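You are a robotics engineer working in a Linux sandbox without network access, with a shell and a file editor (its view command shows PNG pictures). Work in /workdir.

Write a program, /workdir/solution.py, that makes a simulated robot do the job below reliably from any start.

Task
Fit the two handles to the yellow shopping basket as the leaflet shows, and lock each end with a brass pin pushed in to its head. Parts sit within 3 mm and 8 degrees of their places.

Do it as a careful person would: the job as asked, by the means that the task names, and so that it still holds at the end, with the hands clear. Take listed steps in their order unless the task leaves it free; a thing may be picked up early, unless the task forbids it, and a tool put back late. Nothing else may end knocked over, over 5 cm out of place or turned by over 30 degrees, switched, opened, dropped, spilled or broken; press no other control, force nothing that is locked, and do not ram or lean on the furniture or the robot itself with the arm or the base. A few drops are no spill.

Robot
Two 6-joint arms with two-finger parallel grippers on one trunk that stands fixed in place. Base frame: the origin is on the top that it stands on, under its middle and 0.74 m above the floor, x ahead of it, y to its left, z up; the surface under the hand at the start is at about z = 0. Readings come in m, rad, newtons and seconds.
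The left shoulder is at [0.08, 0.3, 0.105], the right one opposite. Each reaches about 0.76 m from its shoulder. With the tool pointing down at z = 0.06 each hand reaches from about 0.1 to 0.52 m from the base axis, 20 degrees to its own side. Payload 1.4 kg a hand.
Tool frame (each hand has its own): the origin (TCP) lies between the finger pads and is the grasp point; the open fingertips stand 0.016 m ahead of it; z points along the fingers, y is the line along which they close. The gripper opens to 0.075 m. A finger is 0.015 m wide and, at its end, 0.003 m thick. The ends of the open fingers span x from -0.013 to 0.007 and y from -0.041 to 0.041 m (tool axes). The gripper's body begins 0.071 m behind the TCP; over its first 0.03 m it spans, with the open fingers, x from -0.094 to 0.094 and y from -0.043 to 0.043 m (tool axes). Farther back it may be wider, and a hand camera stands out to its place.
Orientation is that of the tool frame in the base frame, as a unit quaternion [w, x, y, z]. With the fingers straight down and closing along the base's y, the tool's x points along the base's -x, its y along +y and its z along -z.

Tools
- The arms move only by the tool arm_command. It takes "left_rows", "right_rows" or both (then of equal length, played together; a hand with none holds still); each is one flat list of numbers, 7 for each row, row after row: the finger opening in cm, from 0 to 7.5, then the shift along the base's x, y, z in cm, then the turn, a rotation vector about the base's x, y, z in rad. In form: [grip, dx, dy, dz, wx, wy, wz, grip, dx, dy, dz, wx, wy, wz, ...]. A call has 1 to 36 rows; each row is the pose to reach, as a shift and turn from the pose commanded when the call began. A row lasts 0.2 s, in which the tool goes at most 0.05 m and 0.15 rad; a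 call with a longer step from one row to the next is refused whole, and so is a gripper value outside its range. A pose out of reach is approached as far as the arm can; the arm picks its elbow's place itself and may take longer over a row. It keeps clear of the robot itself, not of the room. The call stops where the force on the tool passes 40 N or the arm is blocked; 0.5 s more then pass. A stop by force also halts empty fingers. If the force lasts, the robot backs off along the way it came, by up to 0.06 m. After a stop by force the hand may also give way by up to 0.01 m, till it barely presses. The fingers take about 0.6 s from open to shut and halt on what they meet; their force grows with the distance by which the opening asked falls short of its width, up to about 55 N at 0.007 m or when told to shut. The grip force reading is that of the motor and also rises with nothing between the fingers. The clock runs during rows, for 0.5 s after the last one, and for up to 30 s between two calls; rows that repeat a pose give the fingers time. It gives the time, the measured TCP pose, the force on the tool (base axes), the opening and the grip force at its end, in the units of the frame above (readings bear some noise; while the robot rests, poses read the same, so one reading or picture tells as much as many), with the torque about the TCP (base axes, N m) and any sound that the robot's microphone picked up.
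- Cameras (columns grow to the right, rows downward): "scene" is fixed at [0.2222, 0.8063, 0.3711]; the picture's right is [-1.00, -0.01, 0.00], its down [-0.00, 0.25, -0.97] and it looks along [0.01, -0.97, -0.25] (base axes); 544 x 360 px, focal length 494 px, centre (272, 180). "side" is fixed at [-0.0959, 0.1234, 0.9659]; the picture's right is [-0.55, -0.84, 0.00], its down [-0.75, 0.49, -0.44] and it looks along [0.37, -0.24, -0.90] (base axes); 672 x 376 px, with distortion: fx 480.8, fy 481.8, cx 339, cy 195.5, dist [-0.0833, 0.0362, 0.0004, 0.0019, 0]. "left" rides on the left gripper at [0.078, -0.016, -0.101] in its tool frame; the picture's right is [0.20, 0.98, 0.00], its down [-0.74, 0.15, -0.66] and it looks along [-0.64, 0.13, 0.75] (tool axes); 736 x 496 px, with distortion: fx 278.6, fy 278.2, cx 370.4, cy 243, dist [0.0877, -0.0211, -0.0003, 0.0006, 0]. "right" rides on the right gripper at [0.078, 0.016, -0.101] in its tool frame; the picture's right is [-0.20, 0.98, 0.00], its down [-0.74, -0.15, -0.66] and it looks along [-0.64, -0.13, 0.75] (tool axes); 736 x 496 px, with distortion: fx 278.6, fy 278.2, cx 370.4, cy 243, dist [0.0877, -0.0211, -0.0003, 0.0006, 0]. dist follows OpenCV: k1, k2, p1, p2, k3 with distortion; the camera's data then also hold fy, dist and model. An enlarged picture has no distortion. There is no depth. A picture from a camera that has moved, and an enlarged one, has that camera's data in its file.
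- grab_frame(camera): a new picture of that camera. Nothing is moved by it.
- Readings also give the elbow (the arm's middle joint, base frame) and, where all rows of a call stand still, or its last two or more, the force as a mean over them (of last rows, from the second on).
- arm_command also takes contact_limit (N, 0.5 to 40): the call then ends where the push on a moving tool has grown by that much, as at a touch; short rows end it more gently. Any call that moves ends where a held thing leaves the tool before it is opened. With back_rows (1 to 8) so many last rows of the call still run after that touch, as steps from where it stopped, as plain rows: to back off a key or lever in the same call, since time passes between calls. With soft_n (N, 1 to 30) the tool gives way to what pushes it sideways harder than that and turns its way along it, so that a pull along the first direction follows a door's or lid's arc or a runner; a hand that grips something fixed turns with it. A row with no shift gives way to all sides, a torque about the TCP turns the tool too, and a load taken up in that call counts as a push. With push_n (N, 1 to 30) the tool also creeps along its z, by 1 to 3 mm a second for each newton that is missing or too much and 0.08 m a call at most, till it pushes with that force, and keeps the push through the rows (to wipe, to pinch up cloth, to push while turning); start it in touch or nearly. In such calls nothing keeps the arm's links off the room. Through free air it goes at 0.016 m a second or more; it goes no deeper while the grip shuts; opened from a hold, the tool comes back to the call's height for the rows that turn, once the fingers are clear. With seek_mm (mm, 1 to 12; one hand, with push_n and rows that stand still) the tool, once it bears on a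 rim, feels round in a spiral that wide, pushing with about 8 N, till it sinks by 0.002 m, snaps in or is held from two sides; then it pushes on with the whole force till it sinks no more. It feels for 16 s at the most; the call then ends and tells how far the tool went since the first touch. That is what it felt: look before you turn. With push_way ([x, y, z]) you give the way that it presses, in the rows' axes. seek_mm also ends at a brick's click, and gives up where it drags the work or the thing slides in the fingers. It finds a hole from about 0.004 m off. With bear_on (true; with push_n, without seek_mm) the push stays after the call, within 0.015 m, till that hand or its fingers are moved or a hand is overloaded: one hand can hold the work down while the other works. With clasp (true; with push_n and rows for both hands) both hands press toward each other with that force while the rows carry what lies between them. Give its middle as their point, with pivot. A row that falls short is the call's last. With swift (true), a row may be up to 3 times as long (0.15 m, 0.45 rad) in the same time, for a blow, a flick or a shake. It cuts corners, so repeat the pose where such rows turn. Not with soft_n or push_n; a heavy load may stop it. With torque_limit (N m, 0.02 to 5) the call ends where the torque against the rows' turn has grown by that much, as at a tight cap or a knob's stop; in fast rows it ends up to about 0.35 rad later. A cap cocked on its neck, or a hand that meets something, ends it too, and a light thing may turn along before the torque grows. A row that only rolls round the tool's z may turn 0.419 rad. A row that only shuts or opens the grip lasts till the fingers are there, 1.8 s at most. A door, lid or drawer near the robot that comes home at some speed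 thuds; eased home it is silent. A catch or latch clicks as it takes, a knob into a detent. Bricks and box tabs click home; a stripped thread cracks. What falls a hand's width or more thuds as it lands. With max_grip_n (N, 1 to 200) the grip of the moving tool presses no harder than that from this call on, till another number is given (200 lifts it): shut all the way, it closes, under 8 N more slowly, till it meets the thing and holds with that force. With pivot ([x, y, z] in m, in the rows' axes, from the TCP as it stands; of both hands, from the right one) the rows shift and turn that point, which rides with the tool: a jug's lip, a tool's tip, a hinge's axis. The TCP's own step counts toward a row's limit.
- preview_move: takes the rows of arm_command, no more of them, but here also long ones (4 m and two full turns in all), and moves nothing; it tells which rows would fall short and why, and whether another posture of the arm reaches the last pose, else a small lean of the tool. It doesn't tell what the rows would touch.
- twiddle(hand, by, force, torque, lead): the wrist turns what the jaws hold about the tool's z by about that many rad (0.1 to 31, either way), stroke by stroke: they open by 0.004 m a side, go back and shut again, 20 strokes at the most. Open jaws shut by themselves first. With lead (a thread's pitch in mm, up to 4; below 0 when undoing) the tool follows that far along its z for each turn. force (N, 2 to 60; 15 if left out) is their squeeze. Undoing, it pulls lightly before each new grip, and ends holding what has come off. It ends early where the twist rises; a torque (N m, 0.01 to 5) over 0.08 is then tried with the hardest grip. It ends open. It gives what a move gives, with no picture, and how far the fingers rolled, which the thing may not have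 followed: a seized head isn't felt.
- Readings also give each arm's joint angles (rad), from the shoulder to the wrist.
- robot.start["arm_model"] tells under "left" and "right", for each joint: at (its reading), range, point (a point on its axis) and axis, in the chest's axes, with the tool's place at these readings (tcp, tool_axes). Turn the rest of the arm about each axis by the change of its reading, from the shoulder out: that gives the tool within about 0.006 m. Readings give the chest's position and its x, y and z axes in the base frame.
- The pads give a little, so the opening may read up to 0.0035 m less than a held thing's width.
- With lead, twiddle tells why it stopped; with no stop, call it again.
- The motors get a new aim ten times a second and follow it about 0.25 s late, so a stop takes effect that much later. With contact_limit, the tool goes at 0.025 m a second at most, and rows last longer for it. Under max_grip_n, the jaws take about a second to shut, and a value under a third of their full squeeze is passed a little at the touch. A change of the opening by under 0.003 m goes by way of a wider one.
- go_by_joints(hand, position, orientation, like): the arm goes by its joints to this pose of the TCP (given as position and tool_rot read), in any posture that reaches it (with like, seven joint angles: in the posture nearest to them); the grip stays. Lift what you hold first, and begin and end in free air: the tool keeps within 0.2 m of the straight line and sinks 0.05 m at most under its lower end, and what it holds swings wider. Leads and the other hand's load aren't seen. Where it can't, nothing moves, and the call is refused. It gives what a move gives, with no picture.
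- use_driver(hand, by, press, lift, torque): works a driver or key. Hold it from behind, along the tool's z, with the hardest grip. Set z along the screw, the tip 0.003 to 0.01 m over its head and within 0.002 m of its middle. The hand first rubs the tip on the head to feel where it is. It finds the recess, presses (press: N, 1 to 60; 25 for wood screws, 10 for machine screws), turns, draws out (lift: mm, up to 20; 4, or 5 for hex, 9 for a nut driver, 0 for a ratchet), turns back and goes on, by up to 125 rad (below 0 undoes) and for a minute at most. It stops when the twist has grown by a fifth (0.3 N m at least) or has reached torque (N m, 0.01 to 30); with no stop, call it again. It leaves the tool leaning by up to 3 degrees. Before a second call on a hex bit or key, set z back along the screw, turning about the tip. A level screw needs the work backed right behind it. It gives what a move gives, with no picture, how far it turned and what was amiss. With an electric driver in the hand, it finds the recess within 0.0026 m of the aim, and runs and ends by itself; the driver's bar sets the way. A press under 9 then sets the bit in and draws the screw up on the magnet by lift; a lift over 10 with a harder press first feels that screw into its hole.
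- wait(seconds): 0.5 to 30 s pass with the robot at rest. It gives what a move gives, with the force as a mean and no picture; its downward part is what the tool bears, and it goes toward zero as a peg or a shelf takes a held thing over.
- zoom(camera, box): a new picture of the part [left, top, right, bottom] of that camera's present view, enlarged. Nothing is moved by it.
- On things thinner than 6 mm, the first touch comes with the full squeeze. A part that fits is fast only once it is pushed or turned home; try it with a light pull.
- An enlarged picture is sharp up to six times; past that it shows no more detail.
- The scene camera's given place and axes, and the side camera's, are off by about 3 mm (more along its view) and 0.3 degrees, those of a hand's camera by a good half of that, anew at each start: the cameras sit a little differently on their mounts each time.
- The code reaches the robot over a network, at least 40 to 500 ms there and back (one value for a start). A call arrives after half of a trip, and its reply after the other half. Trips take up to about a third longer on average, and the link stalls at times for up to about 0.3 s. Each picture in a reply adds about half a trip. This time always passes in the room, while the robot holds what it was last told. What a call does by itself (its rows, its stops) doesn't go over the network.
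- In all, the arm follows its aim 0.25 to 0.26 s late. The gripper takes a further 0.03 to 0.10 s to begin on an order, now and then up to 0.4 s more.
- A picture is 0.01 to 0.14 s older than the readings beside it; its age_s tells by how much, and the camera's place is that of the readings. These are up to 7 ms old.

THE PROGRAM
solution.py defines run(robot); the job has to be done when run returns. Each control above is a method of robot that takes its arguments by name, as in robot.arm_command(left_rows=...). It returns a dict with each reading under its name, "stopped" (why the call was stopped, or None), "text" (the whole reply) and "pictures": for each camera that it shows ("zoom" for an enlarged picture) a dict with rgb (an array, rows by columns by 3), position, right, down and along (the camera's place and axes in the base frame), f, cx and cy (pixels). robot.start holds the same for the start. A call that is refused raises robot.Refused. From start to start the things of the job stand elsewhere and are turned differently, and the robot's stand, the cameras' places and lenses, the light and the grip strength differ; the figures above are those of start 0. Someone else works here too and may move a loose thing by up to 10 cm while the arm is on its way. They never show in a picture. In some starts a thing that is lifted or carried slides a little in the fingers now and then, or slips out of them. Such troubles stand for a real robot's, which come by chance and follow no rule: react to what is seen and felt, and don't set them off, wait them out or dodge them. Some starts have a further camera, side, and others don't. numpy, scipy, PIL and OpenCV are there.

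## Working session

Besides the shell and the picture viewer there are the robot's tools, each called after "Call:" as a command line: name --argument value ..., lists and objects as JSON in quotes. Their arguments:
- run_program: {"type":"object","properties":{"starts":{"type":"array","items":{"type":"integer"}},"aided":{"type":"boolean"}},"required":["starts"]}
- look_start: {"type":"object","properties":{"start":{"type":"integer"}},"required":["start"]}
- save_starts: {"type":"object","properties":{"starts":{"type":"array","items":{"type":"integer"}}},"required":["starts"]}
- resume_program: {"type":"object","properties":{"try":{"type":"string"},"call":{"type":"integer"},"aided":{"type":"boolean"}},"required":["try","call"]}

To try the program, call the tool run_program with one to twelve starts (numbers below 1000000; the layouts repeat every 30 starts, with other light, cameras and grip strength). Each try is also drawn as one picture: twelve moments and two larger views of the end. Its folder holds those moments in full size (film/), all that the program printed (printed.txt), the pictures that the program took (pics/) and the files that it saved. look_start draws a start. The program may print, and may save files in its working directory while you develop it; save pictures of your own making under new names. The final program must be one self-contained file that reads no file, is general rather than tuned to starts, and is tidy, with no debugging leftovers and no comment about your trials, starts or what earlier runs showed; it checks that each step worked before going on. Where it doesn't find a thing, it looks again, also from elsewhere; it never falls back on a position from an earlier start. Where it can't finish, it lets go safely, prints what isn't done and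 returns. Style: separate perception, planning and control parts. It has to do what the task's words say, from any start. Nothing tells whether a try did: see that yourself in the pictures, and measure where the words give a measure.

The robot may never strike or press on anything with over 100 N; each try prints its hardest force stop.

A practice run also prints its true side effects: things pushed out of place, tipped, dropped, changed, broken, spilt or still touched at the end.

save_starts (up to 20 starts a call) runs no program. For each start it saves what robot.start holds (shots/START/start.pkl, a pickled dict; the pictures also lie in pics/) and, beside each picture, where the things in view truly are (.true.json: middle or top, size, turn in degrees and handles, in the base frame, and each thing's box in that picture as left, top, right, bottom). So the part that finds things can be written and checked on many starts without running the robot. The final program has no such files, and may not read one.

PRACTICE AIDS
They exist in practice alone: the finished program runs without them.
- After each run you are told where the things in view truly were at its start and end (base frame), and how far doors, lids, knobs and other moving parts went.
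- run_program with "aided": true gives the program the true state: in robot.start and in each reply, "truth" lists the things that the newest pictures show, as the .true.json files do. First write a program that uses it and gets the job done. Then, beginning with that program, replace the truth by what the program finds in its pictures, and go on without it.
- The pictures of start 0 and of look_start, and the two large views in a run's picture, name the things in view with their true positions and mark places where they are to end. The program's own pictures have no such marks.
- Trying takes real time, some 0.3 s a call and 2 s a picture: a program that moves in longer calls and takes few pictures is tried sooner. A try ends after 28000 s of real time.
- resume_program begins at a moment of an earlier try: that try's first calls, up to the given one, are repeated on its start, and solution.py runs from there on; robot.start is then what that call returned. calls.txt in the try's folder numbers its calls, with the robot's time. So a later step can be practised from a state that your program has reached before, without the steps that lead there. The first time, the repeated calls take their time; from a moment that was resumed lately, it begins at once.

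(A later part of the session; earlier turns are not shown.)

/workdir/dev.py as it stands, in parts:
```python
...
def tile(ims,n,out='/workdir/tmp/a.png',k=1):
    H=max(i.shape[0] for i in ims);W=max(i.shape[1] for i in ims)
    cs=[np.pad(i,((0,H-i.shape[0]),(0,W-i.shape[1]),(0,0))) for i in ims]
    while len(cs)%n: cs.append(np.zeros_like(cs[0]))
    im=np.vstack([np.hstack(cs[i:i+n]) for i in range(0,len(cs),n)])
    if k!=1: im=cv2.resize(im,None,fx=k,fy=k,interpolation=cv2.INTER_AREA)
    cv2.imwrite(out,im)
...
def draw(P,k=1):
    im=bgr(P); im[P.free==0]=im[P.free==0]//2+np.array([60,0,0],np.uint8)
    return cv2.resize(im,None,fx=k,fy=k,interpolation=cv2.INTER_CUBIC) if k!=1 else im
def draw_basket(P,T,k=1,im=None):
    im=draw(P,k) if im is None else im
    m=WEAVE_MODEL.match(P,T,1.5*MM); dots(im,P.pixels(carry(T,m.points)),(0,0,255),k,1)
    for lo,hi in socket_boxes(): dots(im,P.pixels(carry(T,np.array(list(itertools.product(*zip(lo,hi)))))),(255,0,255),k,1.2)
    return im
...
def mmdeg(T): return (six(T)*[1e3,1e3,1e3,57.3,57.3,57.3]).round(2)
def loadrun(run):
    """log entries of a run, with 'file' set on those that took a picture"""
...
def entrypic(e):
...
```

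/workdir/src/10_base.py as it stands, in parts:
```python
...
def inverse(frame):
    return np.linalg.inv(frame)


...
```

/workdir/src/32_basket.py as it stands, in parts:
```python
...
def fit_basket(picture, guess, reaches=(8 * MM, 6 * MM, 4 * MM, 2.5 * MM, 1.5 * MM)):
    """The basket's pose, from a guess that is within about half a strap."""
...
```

```bash
cd /workdir && cat src/55_calibration.py src/56_views.py src/58_scene.py src/60_grips.py
```

```text
# =============================================================================
# Perception: where the hands truly are
# =============================================================================

class Calibration:
    """A Kalman filter over both arms' errors and the basket's place, fed by sights of the basket.

    Per arm: joint offsets, passing joint errors (play and sag), the foot's tilt and the camera's seat.
    """

    OFFSET, PASSING, FOOT, SEAT, SIZE = slice(0, 6), slice(6, 12), slice(12, 15), slice(15, 21), 21
    PASSING_SPREAD = np.radians([0.18, 0.15, 0.15, 0.25, 0.2, 0.2])
    SPREAD = np.r_[np.radians([1.2, 0.8, 0.8, 1.2, 2.0, 2.0]), PASSING_SPREAD, np.radians([0.3, 0.3, 0.01]),
                   np.full(3, 1.3 * MM), np.radians([0.15, 0.15, 0.15])]
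    BASKET = slice(2 * SIZE, 2 * SIZE + 3)

    def __init__(self):
        self.state = np.zeros(2 * self.SIZE + 3)
        self.covariance = np.diag(np.r_[self.SPREAD, self.SPREAD, np.ones(3)] ** 2)

    def _of(self, side):
        return slice(0, self.SIZE) if side > 0 else slice(self.SIZE, 2 * self.SIZE)

    def _foot(self, side, errors):
        return pose(arm_base(side), turn(errors[self.FOOT])) @ pose(-arm_base(side))

    def true_tool(self, side, joints, state=None):
        errors = (self.state if state is None else state)[self._of(side)]
        return self._foot(side, errors) @ tool_frame(side, joints + errors[self.OFFSET] + errors[self.PASSING])

    def read_tools(self, side, tools):
        """The poses to command so that the tool truly comes to these."""
        errors = self.state[self._of(side)]
        joints = joints_for(side, inverse(self._foot(side, errors)) @ tools)
        return tool_frame(side, joints - errors[self.OFFSET] - errors[self.PASSING])

    def offsets(self, side):
        return self.state[self._of(side)][self.OFFSET].copy()

    def seat(self, side, state=None):
        return nudge((self.state if state is None else state)[self._of(side)][self.SEAT])

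    @property
    def basket(self):
        return upright(*self.state[self.BASKET])

    def moved(self, side, travel):
        """Passing errors fade as the joints travel."""
        keep = np.exp(-np.minimum(np.abs(travel) / 0.01, 0.3) - np.abs(travel).sum() / 1.5)
        index = np.arange(len(self.state))[self._of(side)][self.PASSING]
        self.state[index] *= keep
        self.covariance[index] *= keep[:, None]
        self.covariance[:, index] *= keep
        self.covariance[index, index] += (1 - keep ** 2) * self.PASSING_SPREAD ** 2

    def basket_moved(self, frame):
        """Forgets where the basket stood and starts again from that pose."""
        self.state[self.BASKET] = (*frame[:2, 3], yaw_of(frame))
        self.covariance[self.BASKET] = self.covariance[:, self.BASKET] = 0
        self.covariance[self.BASKET, self.BASKET] = np.diag([0.05, 0.05, 0.3]) ** 2

    def sight(self, side, joints, mount, seen, information, limit=40.0):
        """Learns from the standing basket's pose in the camera's axes. Tells whether it agreed with what was known."""
        def miss(state):
            camera = self.true_tool(side, joints, state) @ mount @ self.seat(side, state)
            return six(inverse(camera @ seen) @ upright(*state[self.BASKET]))

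        noise = 3 * np.linalg.inv(information) + np.diag(np.r_[np.full(3, 0.15 * MM), np.full(3, 0.001)] ** 2)
        used = np.r_[np.arange(len(self.state))[self._of(side)], np.arange(len(self.state))[self.BASKET]]
        state, slopes = self.state, np.zeros((6, len(self.state)))
        for _ in range(2):
            here = miss(state)
            for index in used:
                slopes[:, index] = (miss(state + 1e-5 * (np.arange(len(state)) == index)) - here) / 1e-5
            surprise = slopes @ (state - self.state) - here
            weight = np.linalg.inv(slopes @ self.covariance @ slopes.T + noise)
            gain = self.covariance @ slopes.T @ weight
            state = self.state + gain @ surprise
        self.surprise = surprise @ weight @ surprise
        if self.surprise > limit:
            return False
        self.state, self.covariance = state, self.covariance - gain @ slopes @ self.covariance
        self.covariance = (self.covariance + self.covariance.T) / 2
        return True


# =============================================================================
# Planning: where to look from
# =============================================================================

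def survey_postures(side, mount, rng):
    """Postures from which the hand's camera looks down at the table."""
    joints = rng.uniform((-1.7, -1.0, 0.9, 0.0, -0.9, -1.9), (0.7, 0.5, 2.4, 1.42, 0.9, 1.9), (30000, 6)) * (side, 1, 1, 1, 1, 1)
    tools = tool_frame(side, joints)
    cameras = tools @ mount
    ahead = cameras[:, :3, :3] @ unit(np.array([0, -0.35, 1]))
    aim = cameras[:, :3, 3] + ahead * (cameras[:, 2, 3:] - 0.05) / np.maximum(-ahead[:, 2:], 1e-3)
    joints = joints[in_work_area(aim) & (tools[:, 2, 3] > 0.15) & (cameras[:, 2, 3] > 0.17)][:2500]
    return joints[Space(side, [], OPEN).room(joints) > 0.025]


def aimed_postures(side, mount, eyes, target, rng):
    """Postures with the camera at one of the eyes and the target somewhere in its picture, above the fingers."""
    along = unit(target - eyes)
    right = unit(np.cross(along, rng.normal(size=eyes.shape)))
    aside = Rotation.from_rotvec(rng.uniform((-0.5, -0.5, 0), (-0.1, 0.5, 0), eyes.shape)).as_matrix()
    cameras = np.tile(np.eye(4), (len(eyes), 1, 1))
    cameras[:, :3, :3], cameras[:, :3, 3] = np.stack([right, np.cross(along, right), along], -1) @ aside, eyes
    joints = joints_for(side, cameras @ inverse(mount))
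    return joints[joint_room(joints) > 0.12]


class Viewpoints:
    """Postures of one arm, from which to choose a place for its camera."""

    def __init__(self, side, mount, lens, joints):
        self.joints, self.cameras, self.lens = joints, tool_frame(side, joints) @ mount, lens
        self.eyes = self.cameras[:, :3, 3]

    def sees(self, points, hiding):
        """For each posture and point: whether it shows in the picture, clear of the fingers and the boxes."""
        parts = []
        for cameras in np.array_split(self.cameras, len(self.cameras) * len(points) // 200000 + 1):
            eyes = cameras[:, None, :3, 3]
            seen = self.lens.shows(self.lens.project((points - eyes) @ cameras[:, :3, :3]))
            rows, columns = np.nonzero(seen)
            for box in hiding:
                seen[rows, columns] &= ~box.hides(eyes[rows, 0], points[columns])
            parts.append(seen)
        return np.concatenate(parts)

    def sees_basket(self, basket, hiding):
        """For each posture, the share of the basket that shows."""
        return self.sees(carry(basket_hull(basket).frame, 0.7 * CUBE * basket_hull(basket).half), hiding).mean(1)

    def apart_from(self, boxes, points):
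        """For each posture, the share of the points that have none of the boxes before or behind them."""
        eyes = self.eyes[:, None]
        far = eyes + unit(points - eyes)
        return 1 - np.any([box.hides(eyes, far) for box in boxes] + [np.zeros(far.shape[:2])], 0).mean(1)

    def travel(self, joints):
        return length((self.joints - joints) * JOINT_LEVERS)

    def ranked(self, scores, space, start, margin=0.022):
        """Indices of the free postures that score above zero, best first; near ones are preferred."""
        order = np.argsort(-scores / (1 + 0.5 * self.travel(start)))[:400]
        order = order[scores[order] > 0]
        return order[space.room(self.joints[order], margin) >= margin]


def around(rng, frame, low, high, count=6000):
    return carry(frame, rng.uniform(low, high, (count, 3)))


def handle_eyes(handle, rng):
    """Places that face a handle's flat side from somewhat above."""
    yaw, rise, distance = rng.uniform((-0.85, 0.1, 0.16), (0.85, 0.95, 0.34), (8000, 3)).T
    yaw += np.pi * rng.integers(2, size=len(yaw))
    offsets = distance[:, None] * np.c_[np.sin(yaw) * np.cos(rise), np.cos(yaw) * np.cos(rise), np.sin(rise)]
    return carry(handle, offsets + ARCH_Z * EZ)


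def bare_behind(eyes, points, scene, boxes):
    """For each eye (N, 1, 3), the share of its points behind which only the table top shows."""
    sight = unit(points - eyes)
    ground = eyes + sight * eyes[..., 2:] / np.maximum(-sight[..., 2:], 0.05)
    on_table = (ground[..., 0] > 0) & (ground[..., 0] < 0.6) & (ground[..., 1] < 0.5)
    hidden = [box.hides(eyes, ground) for box in [*scene.obstacles(), basket_hull(scene.basket), *ROBOT_BOXES, *boxes]]
    return (on_table & ~np.any(hidden, 0)).mean(1)


# =============================================================================
# Planning: the scene
# =============================================================================

def seat(basket, side):
    """Where a handle stands in the sockets on one side of the basket."""
    return basket @ pose((0, side * SLOT_Y, SEATED_Z))


def hole(basket, side, end):
    """The frame of a pin that is home in a socket."""
    return basket @ upright(end * SOCKET_X, side * (SOCKET_FACE + HEAD_HALF), -side * np.pi / 2, HOLE_Z)


LEG_ENDS = np.array([-SOCKET_X * EX, SOCKET_X * EX])
SOCKETS = list(itertools.product((-1, 1), (-1, 1)))
# Before the first look: the most room that the things on the table may take.
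UNSEEN = [box_between(np.eye(4), (0.07, -0.5, 0), (0.6, 0.5, 0.125)), wall_box(-0.47),
          box_between(pose((0.39, 0, 0), turn(LEAFLET_LEAN * EY)), (0, -0.8, 0), (0.2, 0.8, LEAFLET_SLOPE))]


def besides(things, one):
    return [thing for thing in things if thing is not one]


@dataclass
class Scene:
    """Where things are. Handles and pins are the loose ones; fitted and pinned name the sides and sockets that hold one."""
    basket: np.ndarray = None
    handles: list = field(default_factory=list)
    pins: list = field(default_factory=list)
    holders: list = field(default_factory=list)
    others: list = field(default_factory=lambda: copy.deepcopy(UNSEEN))
    fitted: list = field(default_factory=list)
    pinned: list = field(default_factory=list)
    pictures: list = field(default_factory=list)

    def drift(self, motion):
        """Follows a change in what is known of the arms, which shifts all that they have seen."""
        for frame in (*self.handles, *self.pins, *self.holders, *(box.frame for box in self.others),
                      *(picture.camera for picture in self.pictures)):
            frame[:] = motion @ frame

    def without(self, thing):
        return replace(self, basket=None if thing is self.basket else self.basket,
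                       handles=besides(self.handles, thing), pins=besides(self.pins, thing))

    def on_basket(self):
        boxes = [box for side in self.fitted for box in handle_boxes(seat(self.basket, side))]
        return boxes + [box for socket in self.pinned for box in pin_boxes(hole(self.basket, *socket))]

    def on_basket_except(self, points):
        """What is on the basket, but for the one handle or pin that those points belong to."""
        groups = [handle_boxes(seat(self.basket, side)) for side in self.fitted]
        groups += [pin_boxes(hole(self.basket, *socket)) for socket in self.pinned]
        return [box for group in groups for box in group if np.min([part.distance(points) for part in group], 0).mean() > 4 * MM]

    def basket_parts(self):
        return [] if self.basket is None else basket_boxes(self.basket) + self.on_basket()

    def obstacles(self):
        boxes = [*self.others, *map(holder_box, self.holders), *self.basket_parts()]
        boxes += [box for handle in self.handles for box in handle_boxes(handle)]
        return boxes + [box for pin in self.pins for box in pin_boxes(pin)]

    def distance(self, points):
        """How far the points are from the nearest thing."""
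        return np.min([box.distance(points) for box in [*self.obstacles(), *ROBOT_BOXES, basket_hull(self.basket)]], 0)


def take_stock(scene):
    """Fills in the holders, the handles and everything else from the scene's pictures."""
    scene.holders = find_holders(scene.pictures)
    handles = [find_handle(scene.pictures, holder) for holder in scene.holders]
    scene.handles = [handle for handle in handles if handle is not None]
    standing = [*map(holder_box, scene.holders), *(box for handle in scene.handles for box in handle_boxes(handle))]
    ground = Ground(scene.pictures, standing)
    leaflet, wall = ground.leaflet(), wall_box(ground.right_end())
    known = [basket_hull(scene.basket), *standing, *ROBOT_BOXES, wall, *(box for pin in scene.pins for box in pin_boxes(pin)),
             box_between(leaflet, (0, -LEAFLET_HALF - 0.02, 0), (0.3, LEAFLET_HALF + 0.02, 0.02))]
    scene.others = [wall, *leaflet_boxes(leaflet), *ground.clutter(known)]
    scene.pictures = []


# =============================================================================
# Planning: grips
# =============================================================================

def raised(frames, *heights):
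    """Each frame at each of the heights above itself: (N, heights, 4, 4)."""
    return np.array([pose(height * EZ) for height in heights]) @ frames[:, None]


def drawn_back(frames, *distances, axis=EZ):
    """Each frame drawn back along its own axis by each of the distances: (N, distances, 4, 4)."""
    return frames[:, None] @ np.array([pose(-distance * axis) for distance in distances])


@dataclass(eq=False)
class Grip:
    """The tool in a thing's frame, with open and with shut fingers. A less sure grip has a penalty, counted as lost room."""
    open: np.ndarray
    shut: np.ndarray
    opening: float
    width: float
    penalty: float = 0.0


def fingertips_at(point, rotation):
    """The tool with that turn whose fingertips' lower corner is at the point's height, and their middle over it."""
    corners = FINGER_PIECES[0][:2] @ rotation.T
    return pose(point - np.r_[corners[:, :2].mean(0), corners[:, 2].min()], rotation)


def side_grip(tilt, lean=0, reverse=False, skew=0, shank=False):
    """Across a lying pin's head or shank; angles in degrees. Tilt lowers the camera, which is behind the pin unless reversed.

    A skewed pin turns square to the fingers as they shut.
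    """
    tilt, lean, skew = np.radians([tilt, lean, skew])
    at = pose((17 * MM if shank else -3.5 * MM) * EX)
    tips = (0.011 * abs(np.sin(lean)) - HEAD_RADIUS) * EZ
    tool = pose(rotation=turn(lean * EX)) @ fingertips_at(tips, turn(np.pi * reverse * EZ) @ turn(-tilt * EY) @ FINGERS_DOWN)
    penalty = 0.05 * lean ** 2 + 0.025 * skew ** 2 + 0.003 * abs(tilt) + 5 * MM * shank
    return Grip(at @ upright(0, 0, skew) @ tool, at @ tool, 0.022 + 0.009 * abs(skew), 2 * (SHANK_RADIUS if shank else HEAD_RADIUS), penalty)


def end_grip(tilt, side):
    """From a lying pin's tip to the back of its head."""
    point = np.array([(PIN_TIP - HEAD_HALF) / 2, 0, -HEAD_RADIUS])
    tool = fingertips_at(point, turn(side * np.pi / 2 * EZ) @ turn(-np.radians(tilt) * EY) @ FINGERS_DOWN)
    return Grip(tool, tool, 0.042, PIN_TIP + HEAD_HALF, 7 * MM)


def pusher(tilt, reverse):
    """Shut fingertips against the back of a pin's head."""
    tool = pose((-HEAD_HALF, 0, -2.5 * MM), turn(np.pi * reverse * EZ) @ turn(-np.radians(tilt) * EY) @ FINGERS_DOWN)
    tool = tool @ pose(-FINGER_PIECES[0][0 if reverse else 1])
    return Grip(tool, tool, 0, 0)


def arch_grip(angle, tilt, reverse):
    """On a handle's arch at an angle from its top, with the tool tilted from there; in degrees."""
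    frame = pose(ARCH_Z * EZ, turn(np.radians(angle) * EY)) @ pose((SOCKET_X - MM) * EZ, turn(np.radians(tilt) * EY))
    tool = frame @ pose(rotation=turn(np.pi * reverse * EZ) @ FINGERS_DOWN) @ pose((3 * MM, 0, -4 * MM))
    return Grip(tool, tool, 0.032, HANDLE_THICKNESS, (abs(angle) + abs(tilt)) * 0.04 * MM)


def leg_grip(leg, tilt, face, reverse):
    """Across the width of one of a handle's legs, with the tool tilted by so many degrees toward one of its faces."""
    frame = pose((leg * SOCKET_X, 0, ARCH_Z - 6 * MM), turn(face * np.radians(tilt) * EX))
    tool = frame @ pose(rotation=turn((0.5 + reverse) * np.pi * EZ) @ FINGERS_DOWN) @ pose(-10 * MM * EZ)
    return Grip(tool, tool, 0.028, LEG_WIDTH, 0.02)


def rim_grip(wall, along, tilt, reverse):
    """On one of the basket's four walls, at a distance from its middle, with the tool tilted along it."""
    frame = upright(0, 0, wall * np.pi / 2) @ pose((along, BASKET_HALF[1 - wall % 2], BASKET_HEIGHT - 0.012), turn(np.radians(tilt) * EY))
    tool = frame @ pose(rotation=turn(np.pi * reverse * EZ) @ FINGERS_DOWN) @ pose(6 * MM * EX)
    return Grip(tool, tool, 0.03, 3.5 * MM, 0.1 * abs(along) + abs(tilt) * 0.04 * MM)


BOTH = (False, True)
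# Families of grips from which a pin can go into its hole; the first of each is the plain one.
LOCKING_GRIPS = [[side_grip(tilt, lean, reverse, skew) for lean in (0, -10, 10) for skew in (0, -20, 20)]
                 for tilt, reverse in ((0, True), (-12, True), (13, True), (33, False), (28, False))]
PLAIN_GRIPS = [side_grip(tilt, 0, reverse) for tilt in (0, -20, 20, 40) for reverse in BOTH]
PIN_GRIPS = [side_grip(tilt, lean, reverse, skew, shank) for tilt, lean, reverse, skew, shank
             in itertools.product(range(-30, 46, 15), range(-20, 21, 10), BOTH, range(-30, 31, 15), BOTH)
             if not shank or (tilt >= 30 if reverse else tilt <= 0)]
PIN_GRIPS += [end_grip(tilt, side) for tilt in range(-30, 46, 15) for side in (-1, 1)]
PUSHERS = [pusher(*choice) for choice in ((-10, True), (-25, True), (0, True), (45, False), (38, False), (30, False))]
HANDLE_GRIPS = [arch_grip(0.8 * angle, 0.2 * angle, reverse) for angle in range(-55, 56, 5) for reverse in BOTH]
HANDLE_GRIPS += [leg_grip(*choice) for choice in itertools.product((-1, 1), (45, 55), (-1, 1), BOTH)]
BASKET_GRIPS = [rim_grip(*choice) for choice in itertools.product(range(4), (0, -0.02, 0.02), (0, -20, 20), BOTH)]

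# Balls that fill each thing when it is carried.
PIN_BALLS = np.r_[beads(-3 * MM * EX, 3 * MM * EX, 2, HEAD_RADIUS), beads(0.012 * EX, 0.021 * EX, 2, SHANK_RADIUS)]
HANDLE_BALLS = np.array([(*carry(box.frame, share * box.half[0] * EX), 6 * MM)
                         for box in handle_boxes(np.eye(4)) for share in (-0.8, -0.4, 0, 0.4, 0.8)])


def basket_balls(scene):
    boxes = basket_boxes(np.eye(4)) + replace(scene, basket=np.eye(4)).on_basket()
    points = hull_points([box.corners() for box in boxes], 0.016)
    return np.c_[points, np.full(len(points), 2 * MM)]
```

```bash
cd /workdir && cat src/62_plans.py; cat > t.py <<'E'
from dev import *
L=loadrun(21)
ims=[]
for e in L:
    if e['n']>=178 and e['n']<=186:
        print(e['n'],e['name'],e.get('file'))
        if e.get('file'):
            P=entrypic(e)
            if e['name']=='grab_frame':
                f=fit_basket(P,e['extra']['basket']); print(f.likeness,f.edges,mmdeg(inverse(e['extra']['basket'])@f.frame))
                ims.append(draw_basket(P,f.frame))
            else: ims.append(draw(P))
tile(ims,2)
E
python t.py
```

```text
# =============================================================================
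# Planning: which hand takes what, how, and where to
# =============================================================================

ENOUGH = 7 * MM
ABOVE_PIN, LOOK_HEIGHT = 0.06, 0.028
HANDLE_BACK, HANDLE_LIFT = 0.035, 0.03
HANDLE_HOVER = SOCKET_TOP - SEATED_Z + 5 * MM
RIM_BACK = 0.04
# How far a pin is out of its home: well before the hole, and with its tip at the mouth.
PIN_STANDOFF, PIN_HOVER = 0.04, PIN_TIP - HEAD_HALF + 3 * MM
LEANS = np.radians([0, 10, -10, 20, -20, 24, -24, 28, -28, 32, -32, 36, -36])
CAMERA_PLACE = np.array([0.078, 0, -0.101])


@dataclass
class Plan:
    """A hand takes a thing with a grip and brings it to the goal."""
    score: float
    side: float = 0.0
    thing: np.ndarray = None
    grip: Grip = None
    goal: np.ndarray = None
    room: float = -1.0

    def __bool__(self):
        return bool(self.score > 0)


NO_PLAN = Plan(-1.0)


def best_of(plans):
    return max(plans, key=lambda plan: plan.score, default=NO_PLAN)


class Planner:
    """Chooses hands, grips and places for a scene, for arms with these joint offsets. The idle arm rests.

    Daring lets it stray from the best choice by that much room, so that a failed one is not simply repeated.
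    """

    def __init__(self, scene, offsets, rng, daring=0.0):
        self.scene, self.offsets, self.rng, self.daring = scene, offsets, rng, daring

    def given(self, **changes):
        return Planner(replace(self.scene, **changes), self.offsets, self.rng, self.daring)

    def without(self, thing):
        return Planner(self.scene.without(thing), self.offsets, self.rng, self.daring)

    def scored(self, room, penalty=0.0):
        """Above zero where the room is enough."""
        return np.where(room >= ENOUGH, room - penalty + 0.03 + self.daring * self.rng.random(np.shape(room)), -1.0)

    def space(self, side, gap, load=np.zeros((0, 4))):
        return Space(side, self.scene.obstacles() + arm_boxes(-side, rest_joints(-side), OPEN), gap, load, self.offsets[side])

    # ---- pins on the table

    def pick_rooms(self, side, pin, grips):
        """The room for each grip; none where the hand's camera would not see the pin on the way down."""
        ways = raised(pin @ np.array([grip.open for grip in grips]), 0, LOOK_HEIGHT, ABOVE_PIN)
        eyes = ways[:, 1:, :3, :3] @ (CAMERA_PLACE - 0.016 * side * EY) + ways[:, 1:, :3, 3]
        hiding = [basket_hull(self.scene.basket), *map(holder_box, self.scene.holders)]
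        hidden = np.any([box.hides(eyes[:, :, None], carry(pin, PIN_BALLS[:, :3])) for box in hiding], (0, 3)).all(1)
        rooms = np.where(hidden, -1, PLENTY)
        for opening in {grip.opening for grip in grips}:
            rows = [index for index, grip in enumerate(grips) if grip.opening == opening]
            rooms[rows] = self.without(pin).space(side, opening).least_room(ways[rows], rooms[rows])
        return rooms

    def can_pick(self, pin):
        return any((self.pick_rooms(side, pin, grips) >= ENOUGH).any() for grips in (PLAIN_GRIPS, PIN_GRIPS) for side in (1, -1))

    def spots(self, side, grips, count=700):
        """Places where a pin may be laid for that hand to take with one of the grips, and the room there."""
        places = self.rng.uniform((0.06, -0.45, HEAD_RADIUS), (0.46, 0.3, HEAD_RADIUS), (8 * count, 3))
        places = places[(self.scene.distance(places) > 0.04) & in_work_area(places)][:count]
        spots = np.array([upright(x, y, self.rng.uniform(-np.pi, np.pi), z) for x, y, z in places])
        space = self.space(side, 0.034)
        rooms = np.max([space.least_room(raised(spots @ grip.shut, 0, ABOVE_PIN)) for grip in grips], 0)
        return spots[rooms > ENOUGH + 3 * MM], rooms[rooms > ENOUGH + 3 * MM] - 3 * MM

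    def lay(self, side, pin, grip, spots, rooms):
        """The best of the spots for a pin that is held with that grip."""
        room = self.space(side, grip.opening).least_room(raised(spots @ grip.shut, 0, ABOVE_PIN), rooms)
        scores = self.scored(room, grip.penalty + 0.01 * length(spots[:, :3, 3] - pin[:3, 3]))
        return Plan(scores.max(), side, pin, grip, spots[scores.argmax()]) if len(spots) else NO_PLAN

    def shift_pin(self, pin, spots, rooms):
        """The best way to bring a pin to one of the spots."""
        plans = []
        for side in SIDES.values():
            picks = self.pick_rooms(side, pin, PIN_GRIPS)
            scores = self.scored(picks, np.array([grip.penalty for grip in PIN_GRIPS]))
            for index in np.argsort(-scores)[:24]:
                if scores[index] > max(0, best_of(plans).score + MM):
                    plans.append(self.without(pin).lay(side, pin, PIN_GRIPS[index], spots, np.minimum(rooms, picks[index])))
        return best_of(plans)

    # ---- pins into their holes

    def insertion(self, side, socket, grip):
        """Brings a pin that is held, or pushed, with that grip into the socket; the goal is leaned about its axis."""
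        homes = hole(self.scene.basket, *socket) @ np.array([pose(rotation=turn(lean * EX)) for lean in LEANS])
        ways = drawn_back(homes, 2 * MM, PIN_HOVER, PIN_STANDOFF, axis=EX) @ grip.shut
        space = self.without(self.scene.basket).space(side, grip.width + MM)
        space.obstacles += [replace(box, slack=6 * MM) for box in self.scene.basket_parts()]
        rooms = space.least_room(ways)
        scores = self.scored(rooms, 6 * MM * np.abs(LEANS))
        return Plan(scores.max(), side, None, grip, homes[scores.argmax()], rooms[scores.argmax()])

    def ways_in(self, socket):
        """Each hand and family of grips that can serve the socket, as (plan, grips), best first."""
        ways = [(self.insertion(side, socket, grips[0]), grips) for side in SIDES.values() for grips in LOCKING_GRIPS]
        return sorted((way for way in ways if way[0]), key=lambda way: -way[0].score)

    def push(self, socket, near=0):
        """Presses a pin home with shut fingers, by choice with the hand on the near side."""
        plans = [self.insertion(side, socket, grip) for side in SIDES.values() for grip in PUSHERS]
        return best_of([replace(plan, score=plan.score + 6 * MM * (plan.side == near)) for plan in plans if plan])

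    def lock(self, socket):
        """Takes a pin as it lies and puts it into the socket."""
        plans = []
        for (way, grips), pin in itertools.product(self.ways_in(socket), self.scene.pins):
            picks = self.pick_rooms(way.side, pin, grips)
            scores = self.scored(np.minimum(picks, way.room), np.array([grip.penalty for grip in grips]) - 0.2 * (picks + way.room))
            plans.append(Plan(scores.max(), way.side, pin, grips[scores.argmax()], way.goal, min(picks[scores.argmax()], way.room)))
        return best_of(plans)

    def stage(self, socket):
        """Lays a pin so that it can be taken to the socket, or else where the socket's hand can take it at all."""
        ways = self.ways_in(socket)[:3]
        choices = [(way.side, grips[:1], count) for count in (700, 2500) for way, grips in ways]
        for side, grips, count in choices + [(way.side, PLAIN_GRIPS[:2], 400) for way, _ in ways[:1]]:
            for pin in sorted(self.scene.pins, key=lambda pin: -side * pin[1, 3]):
                plan = self.shift_pin(pin, *self.without(pin).spots(side, grips, count))
                if plan:
                    return plan
        return NO_PLAN

    # ---- handles

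    def fit_handle(self, handle, face):
        """Takes the handle to that side of the basket."""
        plans = []
        tools = np.array([grip.shut for grip in HANDLE_GRIPS])
        penalties = np.array([grip.penalty for grip in HANDLE_GRIPS])
        for side in SIDES.values():
            space = self.without(handle).space(side, HANDLE_GRIPS[0].opening)
            picks = space.least_room(np.concatenate([drawn_back(handle @ tools, 0, HANDLE_BACK), raised(handle @ tools, HANDLE_LIFT)], 1))
            for yaw in (0, np.pi):
                goal = seat(self.scene.basket, face) @ upright(0, 0, yaw)
                ways = np.concatenate([raised(goal @ tools, HANDLE_HOVER + 0.008, 0), drawn_back(goal @ tools, HANDLE_BACK)], 1)
                crossing = 0.05 * max(0, side * (self.scene.basket[1, 3] - goal[1, 3])) + 0.02 * length(goal[:3, 3] - handle[:3, 3])
                scores = self.scored(space.least_room(ways, picks), penalties + crossing)
                plans.append(Plan(scores.max(), side, handle, HANDLE_GRIPS[scores.argmax()], goal))
        return best_of(plans)

    def next_handle(self, strict=False):
        """The handle to fit now, with an eye to the one after it. If strict, that one has to be possible too."""
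        plans = []
        for handle, face in itertools.product(self.scene.handles, sorted({-1, 1} - set(self.scene.fitted))):
            plan = self.fit_handle(handle, face)
            if plan and len(self.scene.handles) > 1 and not self.scene.fitted:
                after = self.without(handle).given(fitted=[face]).next_handle()
                plan = replace(plan, score=plan.score + after.score if after or strict else 0.1 * plan.score)
            plans.append(plan)
        return best_of(plans)

    # ---- the basket

    def carry_basket(self, goal):
        """Takes the basket by its rim and slides it to the goal."""
        basket, plans = self.scene.basket, []
        tools, way = np.array([grip.shut for grip in BASKET_GRIPS]), between(basket, goal, 8)
        for side in SIDES.values():
            rooms = self.without(basket).space(side, 0.004).least_room(way[None, ::2] @ tools[:, None])
            for place in (basket, goal):
                rooms = self.given(basket=place).space(side, 0.03).least_room(drawn_back(place @ tools, 0, RIM_BACK), rooms)
            scores = self.scored(rooms, np.array([grip.penalty for grip in BASKET_GRIPS]))
            plans.append(Plan(scores.max(), side, basket, BASKET_GRIPS[scores.argmax()], goal))
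        return best_of(plans)

    def basket_places(self):
        """Places to which the basket can slide, nearest first."""
        basket, balls = self.scene.basket, basket_balls(self.scene)
        steps = np.arange(-0.105, 0.11, 0.015)
        moves = np.array(list(itertools.product(steps, steps, np.radians([0, -6, 6, -12, 12, -20, 20, -28, 28, -45, 45, -65, 65]))))
        moves = moves[np.argsort(length(moves * (1, 1, 0.1)))][1:]
        space = self.without(basket).space(1, 0)
        least = min(ENOUGH, space.load_room(placed(basket[None], balls)) - MM)
        for x, y, yaw in moves:
            goal = shifted(basket @ upright(0, 0, yaw), (x, y, 0))
            if all(space.load_room(placed(way, balls)) > least for way in (goal[None], between(basket, goal, 8))):
                yield goal

    def move_basket(self, needs, limit=150):
        """The least move of the basket after which each need, a test of a planner, is met."""
        needs = list(needs)
        for place in itertools.islice(self.basket_places(), limit):
            there = self.given(basket=place)
            unmet = next((need for need in needs if not need(there)), None)
            if unmet is not None:
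                needs.sort(key=lambda need: need is not unmet)
            elif plan := self.carry_basket(place):
                return plan
        return NO_PLAN

    def with_handles(self):
        return self.given(handles=[], fitted=[-1, 1])

    def make_room(self, socket=None):
        """Moves the basket so that all the rest can be done, or at least the socket or else the next handle."""
        def served(socket):
            return lambda planner: any(way.room > ENOUGH + 4 * MM for way, _ in planner.with_handles().ways_in(socket))

        def free(pin):
            return lambda planner: planner.with_handles().can_pick(pin)

        pins = [free(pin) for pin in self.scene.pins if free(pin)(self.given(basket=pose(EX)))]
        sockets = [served(other) for other in SOCKETS if other not in self.scene.pinned]
        if socket is None:
            choices = [[lambda planner: planner.next_handle(True), *sockets, *pins], [lambda planner: planner.next_handle()]]
        else:
            choices = [sockets + pins, [served(socket), lambda planner: any(need(planner) for need in pins)], pins]
        return next(filter(None, (self.move_basket(needs) for needs in choices if not all(need(self) for need in needs))), NO_PLAN)


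def face_of(basket, frame):
    return int(np.sign(carry(inverse(basket), frame[:3, 3])[1]))


def socket_of(basket, frame):
    return face_of(basket, frame), int(np.sign(carry(inverse(basket), frame[:3, 3])[0]))
178 arm_command None
179 arm_command None
180 arm_command None
181 grab_frame /workdir/runs/021_start2/pics/213_left.json
0.0 0 [ 0. -0.  0.  0.  0.  0.]
182 zoom /workdir/runs/021_start2/pics/214_zoom.json
183 arm_command None
184 grab_frame /workdir/runs/021_start2/pics/216_left.json
0.0 0 [ 0. -0.  0.  0.  0.  0.]
185 grab_frame /workdir/runs/021_start2/pics/217_left.json
0.0 0 [ 0. -0.  0.  0.  0.  0.]
186 arm_command None
```

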